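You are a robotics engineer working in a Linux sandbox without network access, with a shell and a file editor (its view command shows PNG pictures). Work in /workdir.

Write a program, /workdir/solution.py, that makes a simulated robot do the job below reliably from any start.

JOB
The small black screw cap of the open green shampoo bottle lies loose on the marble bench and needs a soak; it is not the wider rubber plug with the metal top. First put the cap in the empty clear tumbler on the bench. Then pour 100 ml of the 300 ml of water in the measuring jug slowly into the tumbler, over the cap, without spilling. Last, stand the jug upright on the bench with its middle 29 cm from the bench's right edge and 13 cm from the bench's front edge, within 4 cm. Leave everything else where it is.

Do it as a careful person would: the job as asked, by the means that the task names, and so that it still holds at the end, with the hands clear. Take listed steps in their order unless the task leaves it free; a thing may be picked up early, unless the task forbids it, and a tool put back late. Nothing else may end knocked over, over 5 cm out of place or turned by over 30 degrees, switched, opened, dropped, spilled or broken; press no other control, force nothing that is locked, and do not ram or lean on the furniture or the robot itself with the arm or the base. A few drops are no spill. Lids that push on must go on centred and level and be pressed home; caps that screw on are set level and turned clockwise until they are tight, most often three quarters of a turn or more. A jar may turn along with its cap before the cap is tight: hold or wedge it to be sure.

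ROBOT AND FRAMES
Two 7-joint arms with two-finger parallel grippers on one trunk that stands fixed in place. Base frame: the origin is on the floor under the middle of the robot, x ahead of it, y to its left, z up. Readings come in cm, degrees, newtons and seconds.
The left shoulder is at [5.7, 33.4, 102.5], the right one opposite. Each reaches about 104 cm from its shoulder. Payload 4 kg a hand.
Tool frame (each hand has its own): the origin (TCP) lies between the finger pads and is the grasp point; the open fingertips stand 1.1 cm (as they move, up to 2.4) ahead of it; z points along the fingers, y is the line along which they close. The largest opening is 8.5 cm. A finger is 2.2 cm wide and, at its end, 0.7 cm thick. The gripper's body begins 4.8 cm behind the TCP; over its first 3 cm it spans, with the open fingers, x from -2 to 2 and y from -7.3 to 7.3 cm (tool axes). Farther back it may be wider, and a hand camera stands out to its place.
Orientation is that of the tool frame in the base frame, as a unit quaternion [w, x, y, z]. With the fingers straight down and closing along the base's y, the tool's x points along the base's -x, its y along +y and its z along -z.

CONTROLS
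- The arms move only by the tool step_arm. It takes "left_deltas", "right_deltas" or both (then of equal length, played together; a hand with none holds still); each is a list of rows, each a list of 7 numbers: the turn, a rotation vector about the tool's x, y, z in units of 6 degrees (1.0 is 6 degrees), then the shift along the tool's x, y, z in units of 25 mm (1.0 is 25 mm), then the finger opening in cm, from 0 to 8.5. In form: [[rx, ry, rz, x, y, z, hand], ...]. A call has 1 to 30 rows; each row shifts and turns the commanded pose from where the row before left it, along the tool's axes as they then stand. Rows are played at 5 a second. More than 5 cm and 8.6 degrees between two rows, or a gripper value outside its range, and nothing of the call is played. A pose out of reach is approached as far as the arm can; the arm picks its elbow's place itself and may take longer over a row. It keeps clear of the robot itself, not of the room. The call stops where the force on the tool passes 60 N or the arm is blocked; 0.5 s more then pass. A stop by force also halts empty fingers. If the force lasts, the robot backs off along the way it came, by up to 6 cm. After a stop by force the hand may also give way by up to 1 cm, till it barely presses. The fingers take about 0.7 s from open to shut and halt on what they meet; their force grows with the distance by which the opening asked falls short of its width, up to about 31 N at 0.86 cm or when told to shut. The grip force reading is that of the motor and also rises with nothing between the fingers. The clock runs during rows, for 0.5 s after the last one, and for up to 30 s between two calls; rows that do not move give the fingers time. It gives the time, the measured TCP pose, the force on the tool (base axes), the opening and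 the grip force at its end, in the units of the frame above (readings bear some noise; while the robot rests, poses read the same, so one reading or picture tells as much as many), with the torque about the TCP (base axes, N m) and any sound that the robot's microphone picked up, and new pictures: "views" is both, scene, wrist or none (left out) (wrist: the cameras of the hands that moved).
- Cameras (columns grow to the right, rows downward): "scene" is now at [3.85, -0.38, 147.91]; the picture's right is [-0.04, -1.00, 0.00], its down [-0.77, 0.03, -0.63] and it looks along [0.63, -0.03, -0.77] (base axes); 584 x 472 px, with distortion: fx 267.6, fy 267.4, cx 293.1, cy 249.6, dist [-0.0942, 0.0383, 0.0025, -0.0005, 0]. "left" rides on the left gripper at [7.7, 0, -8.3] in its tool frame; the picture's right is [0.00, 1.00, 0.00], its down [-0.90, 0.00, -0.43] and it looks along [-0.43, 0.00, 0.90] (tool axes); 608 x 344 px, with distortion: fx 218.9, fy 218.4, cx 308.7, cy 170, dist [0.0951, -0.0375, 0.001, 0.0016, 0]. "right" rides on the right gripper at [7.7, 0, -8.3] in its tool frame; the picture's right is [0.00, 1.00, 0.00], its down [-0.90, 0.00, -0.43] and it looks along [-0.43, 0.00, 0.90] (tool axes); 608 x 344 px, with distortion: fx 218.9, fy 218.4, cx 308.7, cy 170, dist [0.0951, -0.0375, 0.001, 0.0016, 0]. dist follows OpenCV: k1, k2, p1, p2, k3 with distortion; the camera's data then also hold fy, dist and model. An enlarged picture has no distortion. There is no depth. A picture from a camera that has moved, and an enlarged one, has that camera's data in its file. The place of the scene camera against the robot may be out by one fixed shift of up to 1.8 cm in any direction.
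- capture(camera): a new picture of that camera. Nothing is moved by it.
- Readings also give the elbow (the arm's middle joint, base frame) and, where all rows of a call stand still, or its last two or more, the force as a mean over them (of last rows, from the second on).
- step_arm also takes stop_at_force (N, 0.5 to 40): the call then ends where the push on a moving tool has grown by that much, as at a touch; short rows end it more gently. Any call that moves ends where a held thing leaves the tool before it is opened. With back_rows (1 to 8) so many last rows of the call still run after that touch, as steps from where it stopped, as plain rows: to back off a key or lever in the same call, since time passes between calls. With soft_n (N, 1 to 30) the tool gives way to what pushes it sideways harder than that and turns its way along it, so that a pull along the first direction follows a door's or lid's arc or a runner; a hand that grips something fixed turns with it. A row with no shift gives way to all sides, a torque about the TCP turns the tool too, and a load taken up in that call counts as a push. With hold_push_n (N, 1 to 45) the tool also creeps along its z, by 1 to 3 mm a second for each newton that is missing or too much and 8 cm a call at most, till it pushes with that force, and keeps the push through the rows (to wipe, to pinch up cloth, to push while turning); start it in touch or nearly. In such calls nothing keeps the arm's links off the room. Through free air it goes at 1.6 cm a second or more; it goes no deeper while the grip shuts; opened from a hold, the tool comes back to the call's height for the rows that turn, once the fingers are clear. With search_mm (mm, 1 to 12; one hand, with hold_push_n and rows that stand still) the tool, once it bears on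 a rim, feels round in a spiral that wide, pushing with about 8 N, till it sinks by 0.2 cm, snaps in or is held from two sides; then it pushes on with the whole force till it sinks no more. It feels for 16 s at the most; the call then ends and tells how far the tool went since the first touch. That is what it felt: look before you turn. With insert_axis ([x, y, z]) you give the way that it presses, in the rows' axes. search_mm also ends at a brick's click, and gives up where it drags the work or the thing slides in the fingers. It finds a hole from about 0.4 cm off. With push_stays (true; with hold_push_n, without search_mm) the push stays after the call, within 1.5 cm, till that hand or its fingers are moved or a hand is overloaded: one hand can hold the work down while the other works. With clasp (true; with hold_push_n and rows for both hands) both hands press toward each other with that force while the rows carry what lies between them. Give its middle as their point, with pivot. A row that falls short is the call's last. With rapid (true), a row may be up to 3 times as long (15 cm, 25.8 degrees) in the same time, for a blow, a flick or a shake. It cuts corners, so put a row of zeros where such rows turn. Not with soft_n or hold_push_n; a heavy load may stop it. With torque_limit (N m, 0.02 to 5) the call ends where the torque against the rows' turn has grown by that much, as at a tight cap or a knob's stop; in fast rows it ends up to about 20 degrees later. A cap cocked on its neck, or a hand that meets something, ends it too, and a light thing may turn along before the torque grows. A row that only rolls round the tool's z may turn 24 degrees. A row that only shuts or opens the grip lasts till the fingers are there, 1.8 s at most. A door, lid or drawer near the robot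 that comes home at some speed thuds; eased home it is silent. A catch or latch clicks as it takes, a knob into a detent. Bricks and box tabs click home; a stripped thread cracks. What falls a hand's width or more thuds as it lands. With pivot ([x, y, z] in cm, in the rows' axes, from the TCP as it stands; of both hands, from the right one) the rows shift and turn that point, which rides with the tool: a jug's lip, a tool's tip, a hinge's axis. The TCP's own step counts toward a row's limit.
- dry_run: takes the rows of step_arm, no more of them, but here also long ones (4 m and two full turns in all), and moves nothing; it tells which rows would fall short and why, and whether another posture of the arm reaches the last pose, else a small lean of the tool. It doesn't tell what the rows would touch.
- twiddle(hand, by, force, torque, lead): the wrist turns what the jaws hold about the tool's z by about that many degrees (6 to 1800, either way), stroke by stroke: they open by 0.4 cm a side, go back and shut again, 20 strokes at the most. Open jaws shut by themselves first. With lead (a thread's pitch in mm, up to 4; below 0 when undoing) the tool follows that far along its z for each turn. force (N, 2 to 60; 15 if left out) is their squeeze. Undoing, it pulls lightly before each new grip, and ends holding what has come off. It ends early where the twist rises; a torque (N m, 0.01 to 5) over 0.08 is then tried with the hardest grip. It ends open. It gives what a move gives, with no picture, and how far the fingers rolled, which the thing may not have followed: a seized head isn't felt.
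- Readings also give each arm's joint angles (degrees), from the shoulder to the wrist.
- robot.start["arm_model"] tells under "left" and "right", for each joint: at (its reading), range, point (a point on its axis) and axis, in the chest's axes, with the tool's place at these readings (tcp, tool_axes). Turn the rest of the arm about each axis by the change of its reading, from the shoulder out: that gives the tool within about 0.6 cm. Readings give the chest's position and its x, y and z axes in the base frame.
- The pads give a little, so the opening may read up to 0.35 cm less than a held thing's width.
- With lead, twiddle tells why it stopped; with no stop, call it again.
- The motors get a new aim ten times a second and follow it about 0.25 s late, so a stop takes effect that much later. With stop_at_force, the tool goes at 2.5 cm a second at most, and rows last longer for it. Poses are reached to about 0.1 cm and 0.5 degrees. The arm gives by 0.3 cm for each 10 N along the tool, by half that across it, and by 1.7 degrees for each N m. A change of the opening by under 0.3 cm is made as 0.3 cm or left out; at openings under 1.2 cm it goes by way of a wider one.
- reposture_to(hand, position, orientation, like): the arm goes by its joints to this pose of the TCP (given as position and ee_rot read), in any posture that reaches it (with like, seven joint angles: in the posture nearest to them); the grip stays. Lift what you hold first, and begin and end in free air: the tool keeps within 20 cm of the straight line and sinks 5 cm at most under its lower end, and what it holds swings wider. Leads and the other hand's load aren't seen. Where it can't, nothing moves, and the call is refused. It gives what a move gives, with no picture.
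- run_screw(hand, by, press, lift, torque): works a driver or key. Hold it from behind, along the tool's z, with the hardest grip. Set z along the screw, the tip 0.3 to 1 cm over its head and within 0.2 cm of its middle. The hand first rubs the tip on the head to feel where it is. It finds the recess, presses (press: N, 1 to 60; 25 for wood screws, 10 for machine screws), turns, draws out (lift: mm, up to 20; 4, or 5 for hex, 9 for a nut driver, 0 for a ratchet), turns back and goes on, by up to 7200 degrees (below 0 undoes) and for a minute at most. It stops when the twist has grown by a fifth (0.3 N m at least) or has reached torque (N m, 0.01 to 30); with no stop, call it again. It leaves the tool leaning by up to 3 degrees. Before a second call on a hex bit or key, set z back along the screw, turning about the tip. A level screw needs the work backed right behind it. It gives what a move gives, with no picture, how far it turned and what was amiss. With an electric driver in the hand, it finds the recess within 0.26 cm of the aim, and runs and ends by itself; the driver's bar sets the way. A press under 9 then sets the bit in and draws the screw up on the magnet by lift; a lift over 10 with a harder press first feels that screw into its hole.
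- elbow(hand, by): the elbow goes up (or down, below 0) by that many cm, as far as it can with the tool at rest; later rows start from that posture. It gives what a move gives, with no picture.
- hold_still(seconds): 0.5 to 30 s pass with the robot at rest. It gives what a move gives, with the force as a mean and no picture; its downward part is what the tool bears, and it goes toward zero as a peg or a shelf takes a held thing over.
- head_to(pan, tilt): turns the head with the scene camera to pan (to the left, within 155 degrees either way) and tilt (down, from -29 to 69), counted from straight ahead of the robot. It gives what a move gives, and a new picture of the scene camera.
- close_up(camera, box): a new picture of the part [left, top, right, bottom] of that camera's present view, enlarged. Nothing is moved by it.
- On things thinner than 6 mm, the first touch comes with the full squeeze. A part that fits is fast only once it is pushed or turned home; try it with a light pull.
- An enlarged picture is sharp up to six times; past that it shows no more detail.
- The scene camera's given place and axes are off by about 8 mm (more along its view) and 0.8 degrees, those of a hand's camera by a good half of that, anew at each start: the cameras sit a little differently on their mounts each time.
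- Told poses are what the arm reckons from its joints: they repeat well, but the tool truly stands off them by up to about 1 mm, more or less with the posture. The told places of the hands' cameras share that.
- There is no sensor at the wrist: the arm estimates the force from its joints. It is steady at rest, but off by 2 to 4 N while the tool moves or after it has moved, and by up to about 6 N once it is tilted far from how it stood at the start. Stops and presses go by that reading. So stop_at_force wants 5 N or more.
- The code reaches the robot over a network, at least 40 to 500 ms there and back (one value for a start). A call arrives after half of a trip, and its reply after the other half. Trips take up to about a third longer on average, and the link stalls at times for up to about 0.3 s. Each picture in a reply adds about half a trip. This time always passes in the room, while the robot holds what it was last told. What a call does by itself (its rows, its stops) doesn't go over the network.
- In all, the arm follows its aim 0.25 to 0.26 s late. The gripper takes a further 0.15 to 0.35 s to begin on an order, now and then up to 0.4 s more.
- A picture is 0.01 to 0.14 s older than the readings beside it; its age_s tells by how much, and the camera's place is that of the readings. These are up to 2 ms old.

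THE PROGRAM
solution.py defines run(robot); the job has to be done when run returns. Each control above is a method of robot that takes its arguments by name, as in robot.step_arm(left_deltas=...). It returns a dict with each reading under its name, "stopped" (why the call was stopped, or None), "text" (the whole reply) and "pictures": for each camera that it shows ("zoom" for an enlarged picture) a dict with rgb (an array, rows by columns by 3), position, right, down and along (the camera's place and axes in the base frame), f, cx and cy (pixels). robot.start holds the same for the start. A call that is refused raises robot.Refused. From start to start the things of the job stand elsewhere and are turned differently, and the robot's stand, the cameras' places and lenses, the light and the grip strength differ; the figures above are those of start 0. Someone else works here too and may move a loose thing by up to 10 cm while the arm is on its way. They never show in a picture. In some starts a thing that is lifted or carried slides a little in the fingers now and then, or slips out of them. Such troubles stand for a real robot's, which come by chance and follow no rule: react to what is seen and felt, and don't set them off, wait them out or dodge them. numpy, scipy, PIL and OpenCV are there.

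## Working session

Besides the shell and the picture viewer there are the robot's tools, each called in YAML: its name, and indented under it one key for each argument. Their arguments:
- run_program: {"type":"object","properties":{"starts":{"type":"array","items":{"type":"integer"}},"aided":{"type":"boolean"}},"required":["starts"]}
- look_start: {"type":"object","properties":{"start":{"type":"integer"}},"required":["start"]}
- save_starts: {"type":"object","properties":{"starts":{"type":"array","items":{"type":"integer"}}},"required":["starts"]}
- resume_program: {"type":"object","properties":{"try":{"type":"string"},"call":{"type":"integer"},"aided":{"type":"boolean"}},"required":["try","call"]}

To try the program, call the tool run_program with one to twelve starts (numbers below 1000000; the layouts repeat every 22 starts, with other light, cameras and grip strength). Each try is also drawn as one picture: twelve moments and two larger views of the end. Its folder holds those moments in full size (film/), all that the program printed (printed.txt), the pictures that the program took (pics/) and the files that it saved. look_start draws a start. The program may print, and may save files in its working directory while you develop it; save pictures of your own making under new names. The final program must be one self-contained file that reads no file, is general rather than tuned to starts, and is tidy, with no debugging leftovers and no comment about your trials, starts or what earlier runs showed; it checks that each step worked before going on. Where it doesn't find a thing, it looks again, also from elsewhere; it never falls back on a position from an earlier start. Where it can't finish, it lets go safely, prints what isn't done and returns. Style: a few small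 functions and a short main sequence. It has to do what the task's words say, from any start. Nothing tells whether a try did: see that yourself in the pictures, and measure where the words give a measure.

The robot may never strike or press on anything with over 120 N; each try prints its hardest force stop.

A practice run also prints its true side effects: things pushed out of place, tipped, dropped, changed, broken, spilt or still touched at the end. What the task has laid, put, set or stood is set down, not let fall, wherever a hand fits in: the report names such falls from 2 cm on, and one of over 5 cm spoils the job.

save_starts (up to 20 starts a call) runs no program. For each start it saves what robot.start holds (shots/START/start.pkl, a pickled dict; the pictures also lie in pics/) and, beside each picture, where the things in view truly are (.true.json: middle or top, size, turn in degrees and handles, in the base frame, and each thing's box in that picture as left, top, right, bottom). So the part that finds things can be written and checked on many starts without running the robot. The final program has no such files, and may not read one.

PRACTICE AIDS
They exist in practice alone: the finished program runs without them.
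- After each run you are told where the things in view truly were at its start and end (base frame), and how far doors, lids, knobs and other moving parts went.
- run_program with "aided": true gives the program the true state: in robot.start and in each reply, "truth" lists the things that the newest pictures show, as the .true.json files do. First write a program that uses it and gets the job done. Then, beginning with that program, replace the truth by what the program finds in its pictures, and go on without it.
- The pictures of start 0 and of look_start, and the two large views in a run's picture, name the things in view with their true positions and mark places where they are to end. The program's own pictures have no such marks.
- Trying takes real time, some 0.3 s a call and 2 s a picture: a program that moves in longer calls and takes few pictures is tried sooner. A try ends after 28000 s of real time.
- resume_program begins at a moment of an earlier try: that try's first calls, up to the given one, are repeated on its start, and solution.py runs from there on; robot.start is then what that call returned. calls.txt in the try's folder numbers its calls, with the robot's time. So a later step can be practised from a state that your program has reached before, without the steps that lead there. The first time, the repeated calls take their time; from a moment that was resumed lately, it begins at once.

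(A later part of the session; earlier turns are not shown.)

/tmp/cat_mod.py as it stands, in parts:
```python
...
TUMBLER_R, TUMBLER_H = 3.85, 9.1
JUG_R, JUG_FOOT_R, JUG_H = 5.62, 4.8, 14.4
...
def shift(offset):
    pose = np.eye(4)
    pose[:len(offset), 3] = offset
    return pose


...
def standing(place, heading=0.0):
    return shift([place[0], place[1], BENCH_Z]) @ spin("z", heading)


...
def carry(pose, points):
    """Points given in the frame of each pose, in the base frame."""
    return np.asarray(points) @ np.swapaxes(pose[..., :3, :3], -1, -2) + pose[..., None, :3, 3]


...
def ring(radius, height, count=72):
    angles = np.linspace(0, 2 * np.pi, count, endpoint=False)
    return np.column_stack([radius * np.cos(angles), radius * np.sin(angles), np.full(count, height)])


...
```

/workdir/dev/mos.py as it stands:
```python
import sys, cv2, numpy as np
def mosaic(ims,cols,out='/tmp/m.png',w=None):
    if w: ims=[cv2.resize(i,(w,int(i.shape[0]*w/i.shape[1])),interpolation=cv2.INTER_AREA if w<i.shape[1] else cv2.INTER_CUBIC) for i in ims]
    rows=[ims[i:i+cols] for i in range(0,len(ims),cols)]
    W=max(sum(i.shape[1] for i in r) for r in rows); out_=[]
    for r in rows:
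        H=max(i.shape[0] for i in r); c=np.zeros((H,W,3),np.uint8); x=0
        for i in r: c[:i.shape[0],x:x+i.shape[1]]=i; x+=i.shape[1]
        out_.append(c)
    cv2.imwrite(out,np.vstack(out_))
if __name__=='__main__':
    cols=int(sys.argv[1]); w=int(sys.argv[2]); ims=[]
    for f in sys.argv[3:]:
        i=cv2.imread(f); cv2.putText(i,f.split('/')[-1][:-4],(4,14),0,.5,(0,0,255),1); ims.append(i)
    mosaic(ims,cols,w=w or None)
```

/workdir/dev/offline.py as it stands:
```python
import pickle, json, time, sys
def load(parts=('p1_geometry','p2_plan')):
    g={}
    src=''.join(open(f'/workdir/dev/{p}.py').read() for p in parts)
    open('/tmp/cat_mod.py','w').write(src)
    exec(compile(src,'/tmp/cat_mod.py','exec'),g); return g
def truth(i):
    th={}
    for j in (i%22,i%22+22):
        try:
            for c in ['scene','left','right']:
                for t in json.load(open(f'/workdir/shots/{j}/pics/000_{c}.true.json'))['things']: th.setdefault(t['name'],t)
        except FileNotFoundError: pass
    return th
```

run_program:
  starts: [126,127,128,129,130,131,132,133]
  aided: true

```text
start 126: the program ran to its end; ended at 72 s after 31 calls; force stops 0; side effects: none; picture: runs/016_start126/film.png
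truly, at the start (base frame, cm): lid middle [77.0, 29.0, 80.8], turned -90.0 degrees; tumbler middle [71.7, -7.1, 84.6], turned -129.0 degrees; measuring jug middle [88.6, -11.9, 87.3], turned 86.0 degrees; front strip top [77.8, 2.3, 80.0], turned -90.0 degrees; bathroom door middle [32.5, 87.1, 100.4], turned to 0.0 degrees (shut 0.0, open 88.0); door knob middle [62.4, 86.5, 98.5], turned to -0.0 degrees (shut 0.0, open 60.0)
truly, at the end (base frame, cm): lid middle [73.3, -8.1, 82.0], turned -111.0 degrees; tumbler middle [71.7, -7.1, 84.6], turned -129.0 degrees; measuring jug middle [88.6, -11.9, 87.3], turned 86.0 degrees; front strip top [77.8, 2.3, 80.0], turned -90.0 degrees; bathroom door middle [32.5, 87.1, 100.4], turned to 0.0 degrees (shut 0.0, open 88.0)
truly, parts that move: bathroom door turns from 0 (shut) to 88 (open) degrees: 0 at the start, 0 to 0 on the way, 0 at the end; door knob turns from 0 (shut) to 60 (open) degrees: -0 at the start, -0 to -0 on the way, -0 at the end; spray trigger turns from 0 (shut) to 20 (open) degrees: -0 at the start, -0 to -0 on the way, -0 at the end; empty soap box flap turns from 0 (shut) to 88 (open) degrees: 62 at the start, 62 to 62 on the way, 62 at the end; shower cap box flap turns from 0 (shut) to 88 (open) degrees: 0 at the start, 0 to 0 on the way, 0 at the end; soap box flap turns from 0 (shut) to 88 (open) degrees: 0 at the start, 0 to 0 on the way, 0 at the end
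right real 97 11:14:43

start 127: the program ran to its end; ended at 69 s after 31 calls; force stops 0; side effects: none; picture: runs/016_start127/film.png
truly, at the start (base frame, cm): lid middle [72.0, 24.0, 80.8], turned -90.0 degrees; tumbler middle [77.9, 14.2, 84.6], turned -102.0 degrees; measuring jug middle [70.3, -10.2, 87.3], turned -57.0 degrees; front strip top [72.8, -2.8, 80.0], turned -90.0 degrees
truly, at the end (base frame, cm): lid middle [79.4, 13.9, 82.0], turned -93.0 degrees; tumbler middle [77.9, 14.2, 84.6], turned -102.0 degrees; measuring jug middle [70.3, -10.2, 87.3], turned -57.0 degrees; front strip top [72.8, -2.8, 80.0], turned -90.0 degrees; bathroom door middle [27.5, 82.1, 100.4], turned to 0.0 degrees (shut 0.0, open 88.0)
truly, parts that move: bathroom door turns from 0 (shut) to 88 (open) degrees: 0 at the start, 0 to 0 on the way, 0 at the end; door knob turns from 0 (shut) to 60 (open) degrees: -0 at the start, -0 to -0 on the way, -0 at the end; spray trigger turns from 0 (shut) to 20 (open) degrees: -0 at the start, -0 to -0 on the way, -0 at the end; empty soap box flap turns from 0 (shut) to 88 (open) degrees: 62 at the start, 62 to 62 on the way, 62 at the end; shower cap box flap turns from 0 (shut) to 88 (open) degrees: 0 at the start, 0 to 0 on the way, 0 at the end; soap box flap turns from 0 (shut) to 88 (open) degrees: 0 at the start, 0 to 0 on the way, 0 at the end
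right real 91 11:14:34

start 128: the program ran to its end; ended at 95 s after 31 calls; force stops 0; side effects: none; picture: runs/016_start128/film.png
truly, at the start (base frame, cm): lid middle [77.0, 24.0, 80.8], turned -90.0 degrees; tumbler middle [72.3, 16.7, 84.6], turned 172.0 degrees; measuring jug middle [75.2, -1.6, 87.3], turned -134.0 degrees
truly, at the end (base frame, cm): lid middle [73.3, 17.6, 82.0], turned -65.0 degrees; tumbler middle [72.3, 16.7, 84.6], turned 172.0 degrees; measuring jug middle [75.2, -1.6, 87.3], turned -134.0 degrees; front strip top [77.8, -2.8, 80.0], turned -90.0 degrees; bathroom door middle [32.5, 82.1, 100.4], turned to 0.0 degrees (shut 0.0, open 88.0)
truly, parts that move: bathroom door turns from 0 (shut) to 88 (open) degrees: 0 at the start, 0 to 0 on the way, 0 at the end; door knob turns from 0 (shut) to 60 (open) degrees: -0 at the start, -0 to -0 on the way, -0 at the end; spray trigger turns from 0 (shut) to 20 (open) degrees: -0 at the start, -0 to -0 on the way, -0 at the end; empty soap box flap turns from 0 (shut) to 88 (open) degrees: 62 at the start, 62 to 62 on the way, 62 at the end
right real 106 11:15:28

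start 129: the program ran to its end; ended at 80 s after 34 calls; force stops 0; side effects: none; picture: runs/016_start129/film.png
truly, at the start (base frame, cm): lid middle [72.0, 34.0, 80.8], turned -90.0 degrees; tumbler middle [75.4, 41.8, 84.6], turned 21.0 degrees; measuring jug middle [70.1, 0.3, 87.3], turned -129.0 degrees; front strip top [72.8, 7.2, 80.0], turned -90.0 degrees; shampoo miniature middle [63.3, 44.4, 82.7], turned -16.0 degrees
truly, at the end (base frame, cm): tumbler middle [79.9, 34.5, 84.6], turned 26.0 degrees; measuring jug middle [70.1, 0.3, 87.3], turned -129.0 degrees; bathroom door middle [27.5, 92.1, 100.4], turned to 0.0 degrees (shut 0.0, open 88.0)
truly, parts that move: bathroom door turns from 0 (shut) to 88 (open) degrees: 0 at the start, 0 to 0 on the way, 0 at the end; spray trigger turns from 0 (shut) to 20 (open) degrees: -0 at the start, -0 to -0 on the way, -0 at the end; empty soap box flap turns from 0 (shut) to 88 (open) degrees: 62 at the start, 62 to 62 on the way, 62 at the end; shower cap box flap turns from 0 (shut) to 88 (open) degrees: 0 at the start, 0 to 0 on the way, 0 at the end
MOVED at c2 27.1 [('tum', array([75.4, 41.8]), [79.9, 34.5, 84.6])]
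left real 103 11:14:47

start 130: the program ran to its end; ended at 87 s after 31 calls; force stops 0; side effects: none; picture: runs/016_start130/film.png
truly, at the start (base frame, cm): lid middle [72.0, 34.0, 80.8], turned -90.0 degrees; tumbler middle [65.8, 14.4, 84.6], turned -95.0 degrees; measuring jug middle [67.8, -10.0, 87.3], turned -108.0 degrees; front strip top [72.8, 7.2, 80.0], turned -90.0 degrees
truly, at the end (base frame, cm): lid middle [66.0, 14.3, 82.0], turned -109.0 degrees; tumbler middle [65.8, 14.4, 84.6], turned -95.0 degrees; measuring jug middle [67.8, -10.0, 87.3], turned -108.0 degrees; front strip top [72.8, 7.2, 80.0], turned -90.0 degrees; bathroom door middle [27.5, 92.1, 100.4], turned to 0.0 degrees (shut 0.0, open 88.0); shampoo miniature middle [63.1, 52.4, 82.7], turned -61.0 degrees
truly, parts that move: bathroom door turns from 0 (shut) to 88 (open) degrees: 0 at the start, 0 to 0 on the way, 0 at the end; spray trigger turns from 0 (shut) to 20 (open) degrees: -0 at the start, -0 to -0 on the way, -0 at the end; empty soap box flap turns from 0 (shut) to 88 (open) degrees: 62 at the start, 62 to 62 on the way, 62 at the end; shower cap box flap turns from 0 (shut) to 88 (open) degrees: 0 at the start, 0 to 0 on the way, 0 at the end
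right real 113 11:14:55

start 131: the program ran to its end; ended at 83 s after 34 calls; force stops 0; side effects: none; picture: runs/016_start131/film.png
truly, at the start (base frame, cm): lid middle [77.0, 34.0, 80.8], turned -90.0 degrees; tumbler middle [74.6, 24.5, 84.6], turned -74.0 degrees; measuring jug middle [81.0, 6.5, 87.3], turned -63.0 degrees; front strip top [77.8, 7.2, 80.0], turned -90.0 degrees; shampoo miniature middle [67.2, 37.7, 82.7], turned -74.0 degrees
truly, at the end (base frame, cm): lid middle [81.1, 21.2, 82.0], turned -96.0 degrees; tumbler middle [79.8, 22.4, 84.6], turned -75.0 degrees; measuring jug middle [81.0, 6.5, 87.3], turned -63.0 degrees; front strip top [77.8, 7.2, 80.0], turned -90.0 degrees; bathroom door middle [32.5, 92.1, 100.4], turned to 0.0 degrees (shut 0.0, open 88.0)
truly, parts that move: bathroom door turns from 0 (shut) to 88 (open) degrees: 0 at the start, 0 to 0 on the way, 0 at the end; spray trigger turns from 0 (shut) to 20 (open) degrees: -0 at the start, -0 to -0 on the way, -0 at the end; empty soap box flap turns from 0 (shut) to 88 (open) degrees: 62 at the start, 62 to 62 on the way, 62 at the end; shower cap box flap turns from 0 (shut) to 88 (open) degrees: 0 at the start, 0 to 0 on the way, 0 at the end; soap box flap turns from 0 (shut) to 88 (open) degrees: 0 at the start, 0 to 0 on the way, 0 at the end
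MOVED at c2 27.9 [('tum', array([74.6, 24.5]), [79.8, 22.4, 84.6])]
right real 104 11:15:23

start 132: the program ran to its end; ended at 66 s after 31 calls; force stops 0; side effects: none; picture: runs/016_start132/film.png
truly, at the start (base frame, cm): lid middle [72.0, 24.0, 80.8], turned -90.0 degrees; tumbler middle [66.2, 5.6, 84.6], turned 119.0 degrees; measuring jug middle [72.5, -20.8, 87.3], turned 158.0 degrees; front strip top [72.8, -2.8, 80.0], turned -90.0 degrees; bathroom door middle [27.5, 82.1, 100.4], turned to 0.0 degrees (shut 0.0, open 88.0); door knob middle [57.4, 81.5, 98.5], turned to -0.0 degrees (shut 0.0, open 60.0)
truly, at the end (base frame, cm): lid middle [66.5, 5.4, 82.0], turned -105.0 degrees; tumbler middle [66.2, 5.6, 84.6], turned 119.0 degrees; measuring jug middle [72.5, -20.8, 87.3], turned 158.0 degrees; front strip top [72.8, -2.8, 80.0], turned -90.0 degrees; bathroom door middle [27.5, 82.1, 100.4], turned to 0.0 degrees (shut 0.0, open 88.0)
truly, parts that move: bathroom door turns from 0 (shut) to 88 (open) degrees: 0 at the start, 0 to 0 on the way, 0 at the end; door knob turns from 0 (shut) to 60 (open) degrees: -0 at the start, -0 to -0 on the way, -0 at the end; spray trigger turns from 0 (shut) to 20 (open) degrees: -0 at the start, -0 to -0 on the way, -0 at the end; empty soap box flap turns from 0 (shut) to 88 (open) degrees: 62 at the start, 62 to 62 on the way, 62 at the end; soap box flap turns from 0 (shut) to 88 (open) degrees: 0 at the start, 0 to 0 on the way, 0 at the end
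right real 91 11:15:13

start 133: the program ran to its end; ended at 73 s after 31 calls; force stops 0; side effects: none; picture: runs/016_start133/film.png
truly, at the start (base frame, cm): lid middle [72.0, 24.0, 80.8], turned -90.0 degrees; tumbler middle [75.2, 13.0, 84.6], turned 171.0 degrees; measuring jug middle [70.4, -3.2, 87.3], turned -32.0 degrees; bathroom door middle [27.5, 82.1, 100.4], turned to 0.0 degrees (shut 0.0, open 88.0); door knob middle [57.4, 81.5, 98.5], turned to -0.0 degrees (shut 0.0, open 60.0); door bolt middle [58.5, 78.9, 84.2], slid to 0.0 (shut 0.0, open 2.6)
truly, at the end (base frame, cm): lid middle [76.8, 11.9, 82.2], turned -126.0 degrees; tumbler middle [75.2, 13.0, 84.6], turned 171.0 degrees; measuring jug middle [70.4, -3.2, 87.3], turned -32.0 degrees; front strip top [72.8, -2.8, 80.0], turned -90.0 degrees; bathroom door middle [27.5, 82.1, 100.4], turned to 0.0 degrees (shut 0.0, open 88.0)
truly, parts that move: bathroom door turns from 0 (shut) to 88 (open) degrees: 0 at the start, 0 to 0 on the way, 0 at the end; door knob turns from 0 (shut) to 60 (open) degrees: -0 at the start, -0 to -0 on the way, -0 at the end; door bolt slides from 0 (shut) to 26 (open) mm: 0 at the start, 0 to 0 on the way, 0 at the end; spray trigger turns from 0 (shut) to 20 (open) degrees: -0 at the start, -0 to -0 on the way, -0 at the end; empty soap box flap turns from 0 (shut) to 88 (open) degrees: 62 at the start, 62 to 62 on the way, 62 at the end; soap box flap turns from 0 (shut) to 88 (open) degrees: 0 at the start, 0 to 0 on the way, 0 at the end; shower cap box flap turns from 0 (shut) to 88 (open) degrees: 0 at the start, 0 to 0 on the way, 0 at the end
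right real 89 11:15:15
```

```bash
cd /workdir; cat > dev/data.py <<'E'
import sys,glob,os; sys.path.insert(0,'/workdir/dev')
import pickle, numpy as np, cv2
from mos import mosaic
DIRS=sorted(glob.glob('/workdir/runs/01[56]_start*'))
ALL=sorted(glob.glob('/workdir/runs/01[456]_start*'))
def get(d,n): return pickle.load(open(f'{d}/{n}.pkl','rb'))
def things(x):
    t=x['truth']; return t['things'] if isinstance(t,dict) else t
def tru(x,name):
    c=[t for t in things(x) if t['name']==name and (name not in('lid','shampoo miniature') or t['centre'][1]>-15 and t['centre'][0]<95)]
    return c[0] if c else None
E
python3 - <<'E'
import sys; sys.path.insert(0,'/workdir/dev')
from data import *
x=get(DIRS[0],'tile0'); print({k:v for k,v in x['pic'].items() if k!='rgb'}); x=get(DIRS[0],'c1'); print({k:v for k,v in x['pic'].items() if k!='rgb'})
ims=[]
for d in DIRS[0:20:4]:
    ims+=[cv2.imread(f'{d}/tile{k}.png') for k in range(3)]
mosaic(ims,3,w=480)
E
```

```text
{'position': array([  4.87,   0.  , 149.39]), 'right': array([-3.e-04, -1.e+00,  0.e+00]), 'down': array([-6.702e-01,  2.000e-04, -7.422e-01]), 'along': array([ 7.422e-01, -2.000e-04, -6.702e-01]), 'f': 1058.6, 'cx': 744.9, 'cy': 220.3, 'age_s': 0.024}
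{'position': array([ 77.83,  20.19, 110.85]), 'right': array([-0.5497, -0.8354, -0.0035]), 'down': array([-0.7781,  0.5105,  0.3661]), 'along': array([-0.304 ,  0.204 , -0.9306]), 'f': 218.9, 'cx': 308.7, 'cy': 170.0, 'fy': 218.4, 'dist': array([ 0.0951, -0.0375,  0.001 ,  0.0016,  0.    ]), 'model': 'radial', 'age_s': 0.025}
```

View /tmp/m.png

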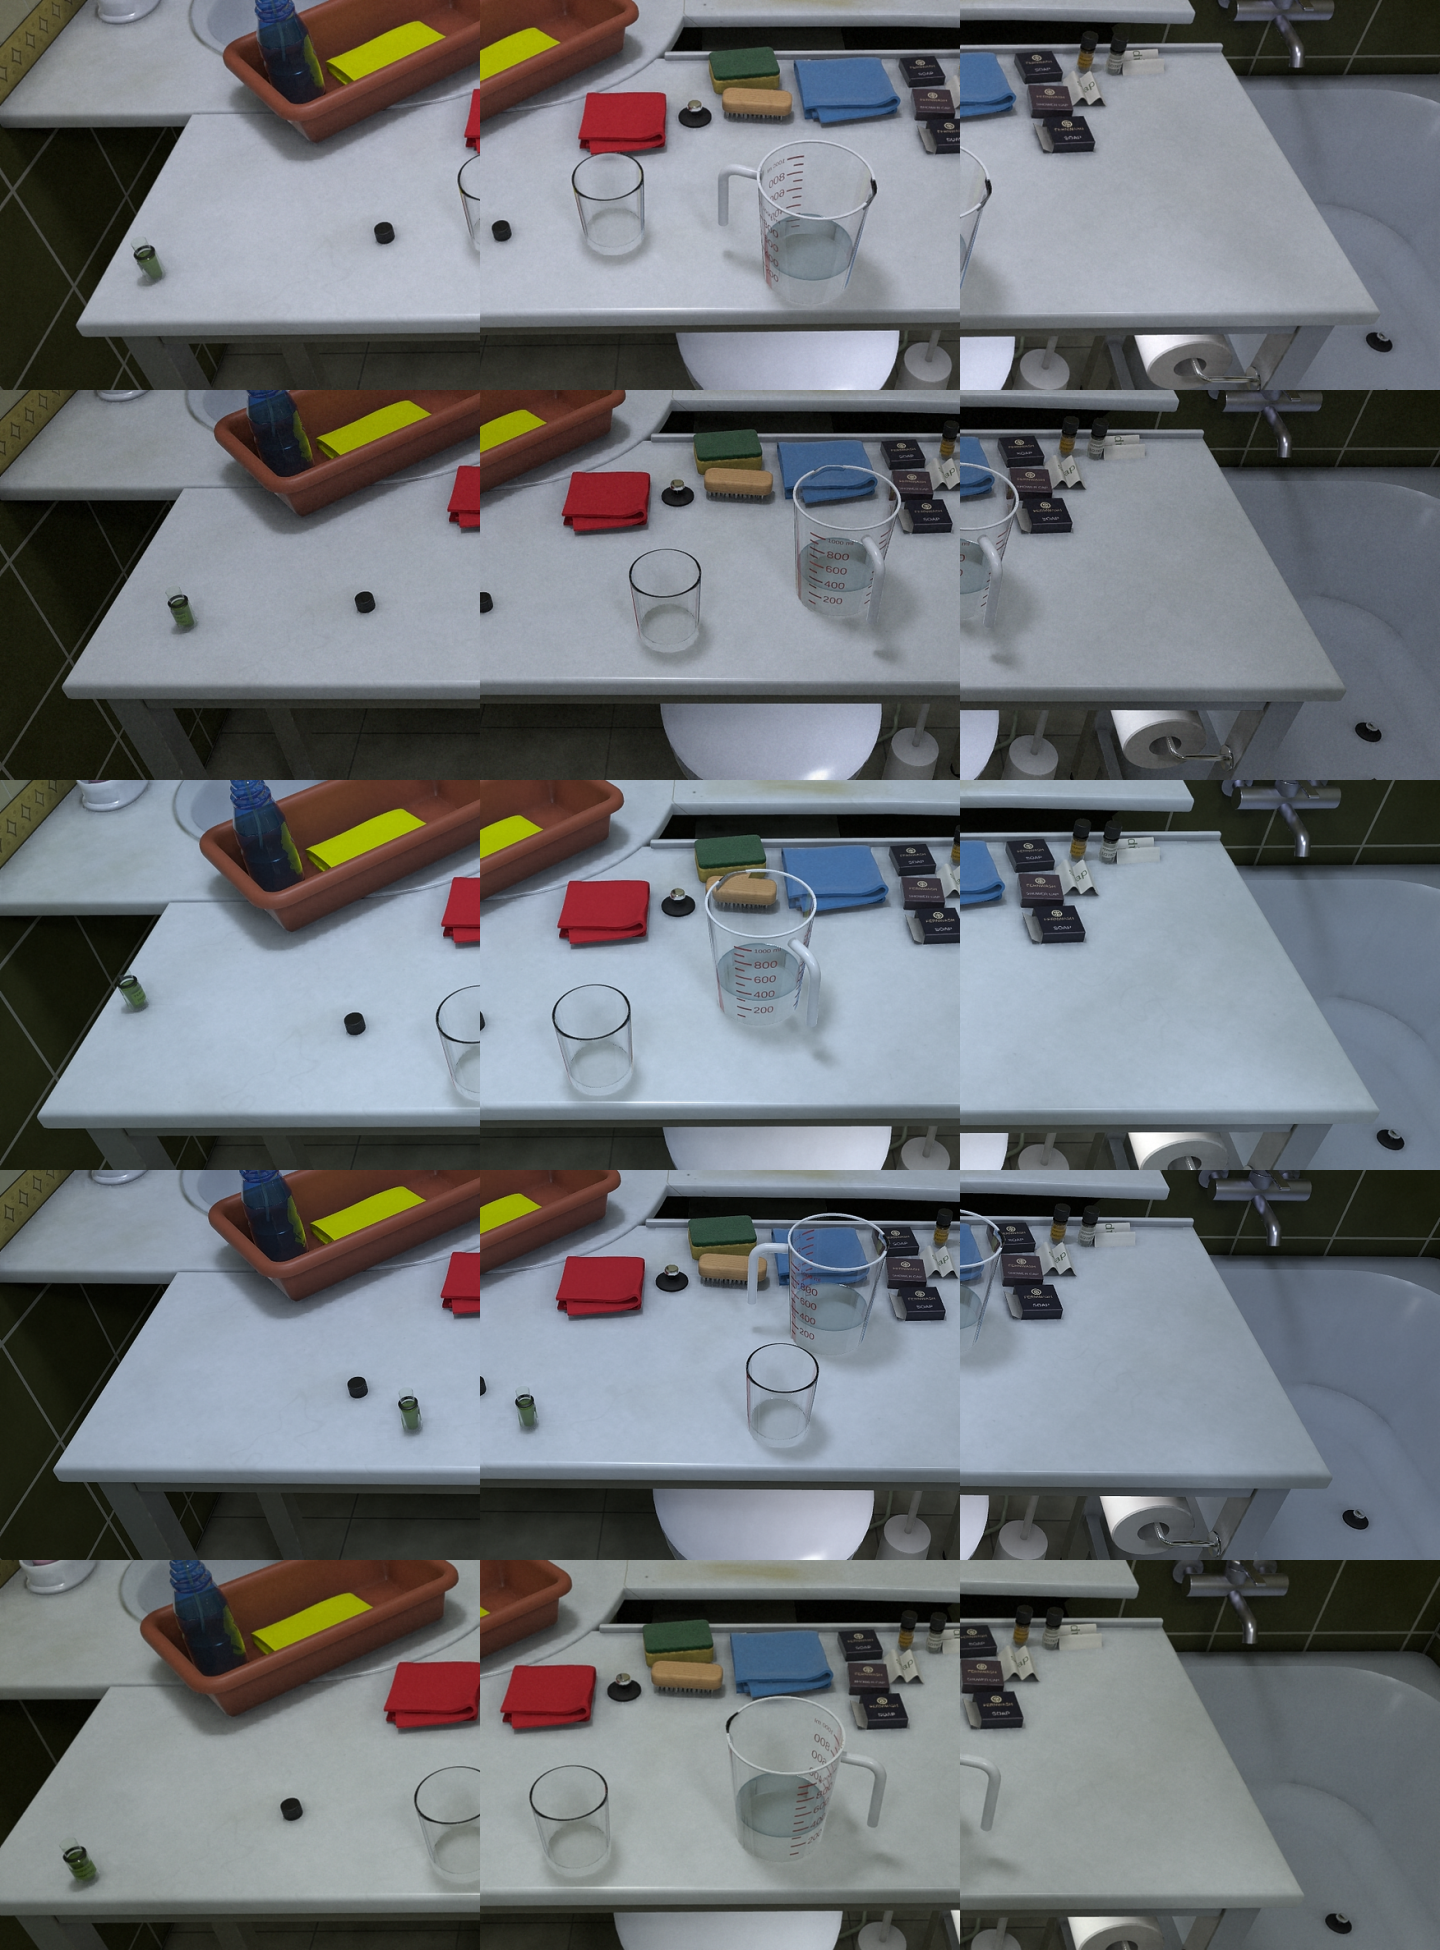

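```bash
cd /workdir; cat > dev/p4_vision.py <<'E'
# ---------------------------------------------------------------- vision

class Picture:
    """A picture that is read at points of the base frame; offset corrects the camera's place."""

    def __init__(self, data, offset=(0, 0, 0)):
        self.eye = data["position"] + np.asarray(offset)
        self.axes = np.array([data["right"], data["down"], data["along"]])
        self.focal = np.array([data["f"], data.get("fy", data["f"])])
        self.centre = np.array([data["cx"], data["cy"]])
        self.distortion = data.get("dist", np.zeros(5))
        self.colour = np.log(cv2.GaussianBlur(data["rgb"].astype(np.float32), (0, 0), 0.7) + 12)
        self.light = self.colour.mean(2)

    def pixels(self, points):
        x, y, depth = np.moveaxis((points - self.eye) @ self.axes.T, -1, 0)
        x, y = np.clip(np.array([x, y]) / np.maximum(depth, 0.01), -1.7, 1.7)
        k1, k2, p1, p2, _ = self.distortion
        square = x * x + y * y
        scale = 1 + k1 * square + k2 * square ** 2 + 2 * p1 * y + 2 * p2 * x
        return np.stack([x * scale + p2 * square, y * scale + p1 * square], -1) * self.focal + self.centre

    def at(self, points, layer=None):
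        """The layer's values where the points appear; not a number outside the picture."""
        layer = self.light if layer is None else layer
        return ndimage.map_coordinates(layer, np.moveaxis(self.pixels(points), -1, 0)[::-1], order=1, cval=np.nan)

    def across(self, curve, *distances, layer=None):
        """Values beside a curve, at these distances across the line of sight."""
        normal = np.cross(np.gradient(curve, axis=-2), curve - self.eye)
        normal /= np.linalg.norm(normal, axis=-1, keepdims=True)
        return [self.at(curve + distance * normal, layer) for distance in distances]


def search(score, start, spans, step, rounds=3):
    """The parameters with the best score on a grid around start, which is then refined."""
    best, spans = np.array(start, float), np.array(spans, float)
    step = np.broadcast_to(step, spans.shape)
    for _ in range(rounds):
        axes = [np.arange(-round(span / size), round(span / size) + 1) * size for span, size in zip(spans, step)]
        grid = best + np.stack(np.meshgrid(*axes), -1).reshape(-1, len(best))
        scores = np.concatenate([score(part) for part in np.array_split(grid, len(grid) // 4000 + 1)])
        best, spans, step = grid[np.argmax(scores)], np.minimum(spans, step), step / 3
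    return best, scores.max()


def support(contrast, enough):
    """How much of a curve shows the contrast, from 0 to 1."""
    return np.nan_to_num(np.clip(contrast / enough, -0.3, 1)).mean(-1)


def tumbler_score(picture, places):
    left, middle, right = picture.across(places[:, None] + ring(TUMBLER_R, TUMBLER_H, 48), -0.35, 0, 0.35)
    return support(np.minimum(left, right) - middle, 0.5)


def rim_score(picture, poses):
    left, middle, right = picture.across(carry(poses, ring(JUG_R, JUG_H, 60)), -0.3, 0, 0.3)
    return support(middle - (left + right) / 2, 0.15)


E
cat > dev/vt.py <<'E'
import sys; sys.path.insert(0,'/workdir/dev')
from data import *
from offline import load
import time
globals().update(load(('p1_geometry','p2_plan','p3_robot','p4_vision')))
np.set_printoptions(precision=2,suppress=True,linewidth=170)
def stitch(tiles):
    f=np.median([t['f'] for t in tiles]); lo=np.min([(-t['cx']/t['f'],-t['cy']/t['f']) for t in tiles],0)
    hi=np.max([((t['rgb'].shape[1]-t['cx'])/t['f'],(t['rgb'].shape[0]-t['cy'])/t['f']) for t in tiles],0)
    W,H=((hi-lo)*f).astype(int); out=np.zeros((H,W,3),np.uint8); c=-lo*f
    for t in tiles:
        k=f/t['f']; M=np.array([[k,0,c[0]-k*t['cx']],[0,k,c[1]-k*t['cy']]]); cv2.warpAffine(t['rgb'],M,(W,H),out,borderMode=cv2.BORDER_TRANSPARENT)
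    return {**tiles[0],'rgb':out,'f':f,'cx':c[0],'cy':c[1]}
def pano(d): return stitch([get(d,f'tile{k}')['pic'] for k in range(3)])
def tjug(x):
    j=tru(x,'measuring jug'); return standing(j['centre'],j['yaw']+180)@shift([2.45,0,0])
def draw(img,P,pts,col=(0,0,255),s=1):
    for u,v in P.pixels(np.asarray(pts).reshape(-1,3)): cv2.circle(img,(int(round((u*s+(s-1)/2)*16)),int(round((v*s+(s-1)/2)*16))),12,col,-1,cv2.LINE_AA,4)
def shifts(p):
    T=np.tile(np.eye(4),(len(p),1,1)); T[:,:3,3]=p; return T
E
python3 - <<'E'
import sys; sys.path.insert(0,'/workdir/dev')
from vt import *
for d in ALL:
    x=get(d,'scene'); P=Picture(pano(d)); t=time.time()
    T,s=search(lambda p:tumbler_score(P,p),[78,0,80],[22,58,0],.3); T3,s3=search(lambda p:tumbler_score(P,p),T,[3,1.5,3],.15)
    J,sj=search(lambda p:rim_score(P,shifts(p)),[78,0,80],[22,58,0],.3); J3,sj3=search(lambda p:rim_score(P,shifts(p)),J,[3,1.5,3],.15)
    tt=np.array([*tru(x,'tumbler')['centre'][:2],80]); tj=tjug(x)[:3,3]
    print(d[-3:],T-tt,round(s,2),T3-tt,round(s3,2),'|',J-tj,round(sj,2),J3-tj,round(sj3,2),round(time.time()-t,1))
E
```

```text
110 [ 0.4  -0.13  0.  ] 0.9 [-0.4  -0.18  0.8 ] 0.97 | [ 0.06 -0.05  0.  ] 0.61 [-2.05  0.55  1.62] 1.0 6.0
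111 [-1.57  1.67  0.  ] 0.74 [-1.67  1.65  0.08] 0.74 | [-1.32  1.4   0.  ] 0.6 [-3.09  1.55  1.57] 0.98 5.4
112 [ 0.33 -0.6   0.  ] 0.96 [ 0.18 -0.62  0.15] 0.97 | [-0.04 -0.58  0.  ] 0.93 [-2.8  -0.13  1.85] 0.93 5.1
113 [-2.07 -0.07  0.  ] 0.95 [-1.25  0.03 -0.77] 0.97 | [-2.19  0.39  0.  ] 0.94 [-2.54  0.42  0.3 ] 0.95 5.3
114 [0.3  1.43 0.  ] 0.7 [ 0.6   1.48 -0.28] 0.71 | [0.74 1.95 0.  ] 0.55 [-0.49  2.14  1.05] 0.9 5.3
115 [-1.93  0.2   0.  ] 0.93 [-1.75  0.25 -0.18] 0.93 | [-2.23  0.4   0.  ] 0.91 [-4.05  0.52  1.5 ] 0.97 4.9
116 [-0.37 -1.03  0.  ] 0.93 [-0.47 -1.03  0.1 ] 0.94 | [-0.36 -1.09  0.  ] 0.66 [-2.01 -0.66  1.25] 0.9 4.9
117 [0.7  0.17 0.  ] 0.83 [-0.12  0.05  0.67] 0.86 | [0.32 0.15 0.  ] 0.67 [-1.23  0.5   1.22] 0.92 4.7
118 [-1.8  -0.63  0.  ] 0.92 [-1.62 -0.63 -0.15] 0.94 | [-1.99 -0.18  0.  ] 0.99 [-3.24 -0.04  0.97] 1.0 4.9
119 [-1.43 -1.67  0.  ] 0.61 [ 0.07 -1.22 -1.3 ] 0.77 | [-2.   -0.88  0.  ] 0.94 [-2.98 -0.82  0.68] 0.95 4.6
120 [-3.7  -2.03  0.  ] 0.36 [-1.52 -1.43 -1.9 ] 0.57 | [-3.3  -1.42  0.  ] 0.92 [-3.27 -1.42 -0.05] 0.92 4.8
121 [-0.7 -0.6  0. ] 0.74 [-0.75 -0.62  0.05] 0.74 | [-0.88 -0.2   0.  ] 0.95 [-2.68  0.1   1.12] 0.96 4.6
122 [-1.17 -0.8   0.  ] 0.96 [-1.47 -0.87  0.3 ] 0.96 | [-1.09 -0.73  0.  ] 0.6 [-2.94 -0.58  1.48] 0.98 4.6
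123 [-1.23  1.4   0.  ] 0.86 [-1.18  1.43 -0.05] 0.86 | [-1.4   1.87  0.  ] 0.93 [-2.5   2.08  0.92] 0.98 4.4
124 [-0.43  0.    0.  ] 0.6 [-0.52 -0.02  0.07] 0.6 | [-0.9   0.47  0.  ] 0.93 [-2.13  0.63  1.02] 0.96 4.6
125 [-0.67  1.03  0.  ] 0.79 [-1.68  0.42  0.87] 0.82 | [-1.55  1.14  0.  ] 0.8 [-3.52  1.35  1.47] 0.9 4.7
126 [-2.7   0.63  0.  ] 0.7 [-0.83  0.48 -1.68] 0.94 | [-3.66  1.01  0.  ] 0.95 [-2.1   0.74 -1.22] 0.98 4.8
127 [ 0.3  -1.03  0.  ] 0.53 [-0.5  -1.17  0.67] 0.54 | [ 0.5  -1.49  0.  ] 0.55 [-2.1  -0.75  2.32] 0.98 4.7
128 [ 0.43 -0.43  0.  ] 0.87 [ 0.5  -0.43 -0.07] 0.87 | [ 0.16 -0.2   0.  ] 0.91 [-1.09 -0.18  0.92] 0.94 4.8
129 [-0.13  0.3   0.  ] 0.73 [-1.35 -0.35  1.02] 0.79 | [-1.01  0.06  0.  ] 0.74 [-2.69  0.11  1.47] 0.94 4.7
130 [-1.9  0.9  0. ] 0.92 [-1.48  1.02 -0.43] 0.93 | [-1.72  1.    0.  ] 0.76 [-2.77  1.2   1.  ] 0.85 4.5
131 [-0.5 -0.   0. ] 0.92 [-0.63 -0.05  0.12] 0.93 | [-0.82 -0.08  0.  ] 0.78 [-2.   -0.23  0.88] 0.95 5.3
132 [-3.4  -0.63  0.  ] 0.58 [-1.4  -0.48 -1.95] 0.93 | [-3.64  0.25  0.  ] 0.99 [-2.49 -0.05 -1.03] 1.0 5.4
133 [-1.97 -0.07  0.  ] 0.58 [-1.43  0.03 -0.47] 0.6 | [-1.62  0.14  0.  ] 0.83 [-2.74  0.19  1.03] 1.0 5.8
```

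```bash
cd /workdir; python3 - <<'E'
import sys; sys.path.insert(0,'/workdir/dev')
from vt import *
def tool(x,h):
    st=x['state']; T=shift(st[h+'_position']); T[:3,:3]=Rotation.from_quat(np.roll(st[h+'_ee_rot'],-1)).as_matrix(); return T
ims=[]
for d,n in [(DIRS[0],'c1'),(DIRS[1],'c1'),(DIRS[2],'c2'),(DIRS[3],'c2'),(DIRS[0],'j2'),(DIRS[4],'j2')]:
    x=get(d,n); P=Picture(x['pic']); T=tool(x,'left'); o=x['state']['left_opening']
    print(o,(np.linalg.inv(T)@[*P.eye,1])[:3])
    im=cv2.resize(x['pic']['rgb'][...,::-1],None,fx=3,fy=3,interpolation=cv2.INTER_CUBIC)
    im=(255*(im/255.)**.6).astype(np.uint8)
    pts=[(a,s*(o/2+e),z) for a in(-1.1,1.1) for s in(-1,1) for e in(0,.7) for z in(2.1,-1.6)]
    draw(im,P,carry(T,pts),s=3); ims.append(im[450:1000,640:1220])
mosaic(ims,3)
E
```

```text
4.44 [ 7.65 -0.14 -8.35]
4.41 [ 7.6  -0.07 -8.34]
4.4 [ 7.63 -0.   -8.39]
4.4 [ 7.69 -0.05 -8.34]
3.64 [ 7.76 -0.11 -8.32]
3.64 [ 7.74 -0.07 -8.27]
```

View /tmp/m.png

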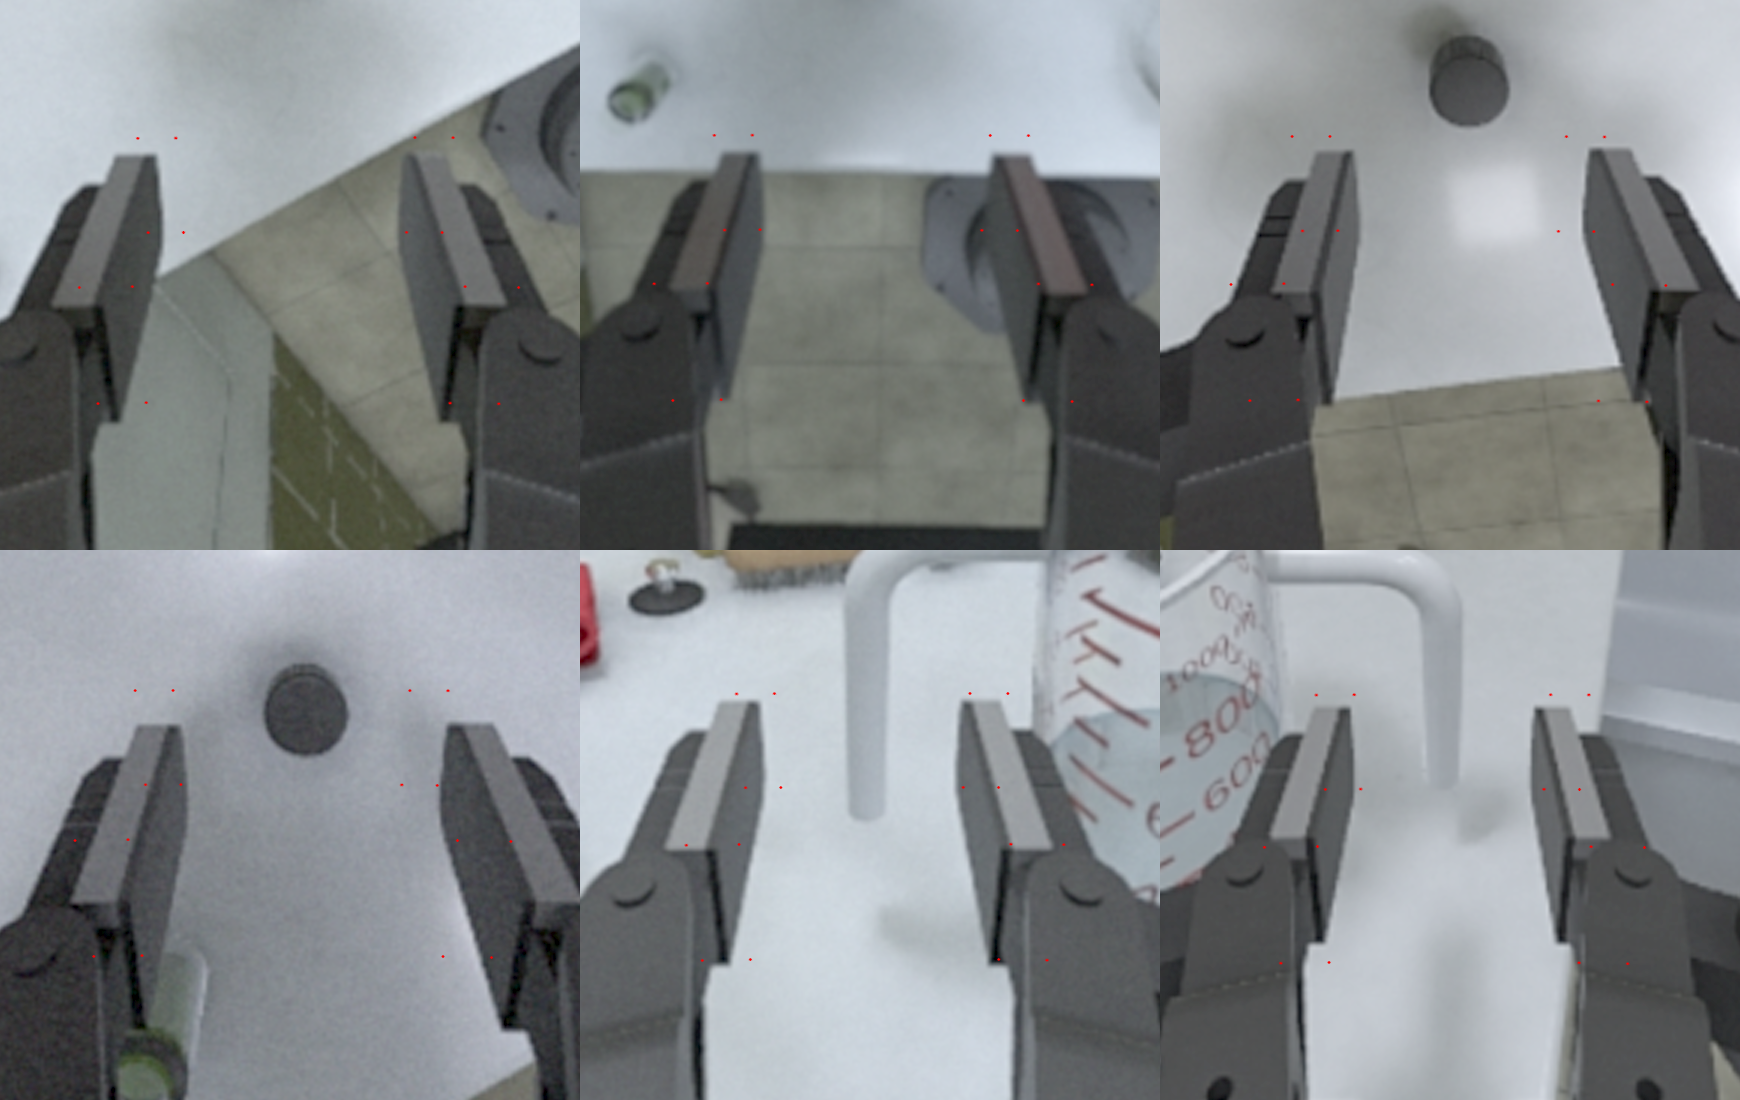

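```bash
cd /workdir; python3 - <<'E'
p='dev/p4_vision.py'; s=open(p).read()
s=s[:s.index('def support')]+'''def support(contrast, enough):
    """How much of a curve shows the contrast, up to 1."""
    return np.nan_to_num(np.tanh(np.maximum(contrast / enough, -0.3))).mean(-1)


def pad_offset(picture, tool, opening):
    """The error of a hand camera's place in the tool frame, from where the finger pads appear."""
    inner, outer, tip = opening / 2, opening / 2 + 0.7, 2.4 - 0.1 * (opening / 2 - 0.6) ** 2
    outline = [(1.1, outer, tip - 1.2), (1.1, outer, tip), (1.1, inner, tip), (-1.1, inner, tip),
               (-1.1, inner, tip - 3.7)]
    top = [(1.1, inner, tip), (1.1, inner, tip - 3.7), (1.1, outer, tip - 3.7)]
    edges = np.array([np.linspace(a, b, 8)[1:-1] * (1, side, 1)
                      for side in (1, -1) for line in (outline, top) for a, b in zip(line, line[1:])])

    def score(offsets):
        left, right = picture.across(carry(tool, edges - offsets[:, None, None]), -0.08, 0.08)
        return support(np.abs(left - right), 0.5).mean(-1)

    return search(score, (0, 0, 0), (1.2, 1.2, 1.2), 0.1)


def tumbler_score(picture, places):
    left, middle, right = picture.across(places[:, None] + ring(TUMBLER_R, TUMBLER_H, 48), -0.35, 0, 0.35)
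    return support(np.minimum(left, right) - middle, 0.3)


def rim_score(picture, poses):
    left, middle, right = picture.across(carry(poses, ring(JUG_R, JUG_H, 60)), -0.3, 0, 0.3)
    return support(middle - (left + right) / 2, 0.15)


'''
open(p,'w').write(s)
E
cat >> dev/vt.py <<'E'
def tool(x,h):
    st=x['state']; T=shift(st[h+'_position']); T[:3,:3]=Rotation.from_quat(np.roll(st[h+'_ee_rot'],-1)).as_matrix(); return T
def side_of(x):
    return min(SIDES,key=lambda h:np.linalg.norm(x['pic']['position']-x['state'][h+'_position']))
E
python3 - <<'E'
import sys; sys.path.insert(0,'/workdir/dev')
from vt import *
O={}
for d in ALL:
    out=[]
    for n in('c1','c2','j1','j2'):
        x=get(d,n); h=side_of(x); t=time.time(); o,s=pad_offset(Picture(x['pic']),tool(x,h),x['state'][h+'_opening']); O[d,n]=o; out+=[h[0],o,round(s,2)]
    print(d[-3:],*out,round(time.time()-t,1))
pickle.dump(O,open('/tmp/O.pkl','wb')); print(np.mean([v for k,v in O.items() if k[1]=='c2'],0),np.mean([v for k,v in O.items() if k[1]=='j2'],0))
E
```

```text
110 l [-0.12  0.07  1.08] 0.64 l [-0.1   0.03  1.07] 0.69 r [-0.03  0.17 -0.14] 0.69 r [-0.04  0.11 -0.14] 0.72 0.6
111 l [-0.08 -0.44 -0.01] 0.62 l [-0.1  -0.46 -0.02] 0.74 r [0.01 0.07 0.39] 0.61 r [-0.01  0.11  0.41] 0.7 0.6
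112 l [-0.09  0.01  0.93] 0.72 l [-0.12  0.09  0.87] 0.66 r [-0.01  0.    0.43] 0.63 r [-0.19 -0.03  0.57] 0.67 0.6
113 l [-0.53 -0.17  0.04] 0.71 l [-0.51 -0.2   0.13] 0.72 l [-0.54 -0.2   0.12] 0.69 l [-0.51 -0.22  0.12] 0.69 0.6
114 l [0.02 0.27 0.42] 0.61 l [0.02 0.22 0.43] 0.71 l [-0.08  0.22  0.4 ] 0.59 l [-0.07  0.22  0.38] 0.68 0.6
115 l [ 0.38 -0.08  0.13] 0.63 l [ 0.4  -0.1  -0.21] 0.64 r [0.52 0.09 0.16] 0.6 r [ 0.89  0.13 -0.1 ] 0.59 0.6
116 l [ 0.19 -0.42  0.13] 0.63 l [ 0.23 -0.47 -0.02] 0.69 r [-0.32 -0.12  0.49] 0.64 r [ 0.14 -0.16  0.08] 0.66 0.6
117 l [-0.24 -0.34  1.33] 0.64 l [-0.27 -0.38  1.32] 0.65 r [-0.31 -0.09 -0.5 ] 0.59 r [-0.32 -0.11 -0.51] 0.74 0.6
118 l [ 0.7   0.17 -0.6 ] 0.7 l [ 0.6   0.12 -0.59] 0.67 l [ 0.59  0.21 -0.2 ] 0.66 l [ 0.6   0.2  -0.27] 0.65 0.6
119 l [0.42 0.1  0.22] 0.75 l [0.41 0.07 0.27] 0.67 r [-0.02  0.21  0.43] 0.58 r [0.07 0.29 0.46] 0.67 0.6
120 l [-0.09  0.28 -0.17] 0.72 l [-0.14  0.28 -0.11] 0.69 r [ 0.07  0.11 -0.17] 0.57 r [ 0.31  0.16 -0.42] 0.71 0.6
121 l [-0.02  0.14 -0.56] 0.73 l [-0.04  0.21 -0.57] 0.73 l [-0.13  0.2  -0.4 ] 0.58 l [-0.33  0.2  -0.3 ] 0.7 0.6
122 l [ 0.13 -0.31  0.26] 0.58 l [ 0.38 -0.22 -0.26] 0.65 l [ 0.23 -0.27 -0.1 ] 0.57 l [ 0.29 -0.3  -0.19] 0.64 0.6
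123 l [ 0.09  0.12 -0.44] 0.64 l [ 0.06  0.12 -0.47] 0.67 l [ 0.01  0.17 -0.43] 0.59 l [ 0.    0.14 -0.46] 0.66 0.6
124 l [-0.59  0.48  0.62] 0.73 l [-0.6   0.48  0.61] 0.69 l [-1.    0.43  0.9 ] 0.72 l [-0.72  0.47  0.66] 0.66 0.6
125 l [ 0.08  0.41 -1.31] 0.78 l [ 0.07  0.39 -1.23] 0.77 l [ 0.11  0.4  -1.19] 0.69 l [ 0.1   0.37 -1.23] 0.7 0.9
126 l [0.13 0.17 0.16] 0.7 l [0.13 0.12 0.16] 0.71 r [ 0.09  0.   -0.47] 0.66 r [ 0.17  0.03 -0.51] 0.72 0.9
127 l [ 0.53 -0.06  0.07] 0.6 l [ 0.69 -0.03 -0.01] 0.7 r [-0.71 -0.27  1.09] 0.7 r [-0.48 -0.24  0.89] 0.69 0.6
128 l [ 0.46 -0.29 -0.63] 0.65 l [ 0.47 -0.22 -0.62] 0.63 r [-0.08  0.28  0.16] 0.69 r [-0.02  0.29  0.17] 0.66 0.6
129 l [0.02 0.27 0.29] 0.68 l [-0.01  0.3   0.12] 0.72 l [-0.16  0.41  0.23] 0.62 l [0.12 0.3  0.02] 0.7 0.6
130 l [-0.18 -0.26  0.27] 0.66 l [-0.31 -0.32  0.41] 0.68 r [-0.11 -0.53 -0.32] 0.6 r [-0.18 -0.51 -0.24] 0.69 0.6
131 l [ 0.39  0.5  -0.27] 0.67 l [0.17 0.54 0.12] 0.68 r [ 0.19 -0.38 -0.37] 0.56 r [-0.32 -0.59  0.28] 0.59 0.8
132 l [ 0.3  -0.01 -0.58] 0.64 l [ 0.4  -0.01 -0.91] 0.66 r [-0.03 -0.02  0.93] 0.58 r [-0.07 -0.01  1.03] 0.61 0.6
133 l [-0.03  0.02  0.82] 0.61 l [-0.03 -0.03  0.82] 0.7 r [ 0.22 -0.28 -0.06] 0.55 r [ 0.67 -0.32 -0.4 ] 0.61 0.6
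[0.07 0.02 0.05] [0.   0.02 0.01]
```

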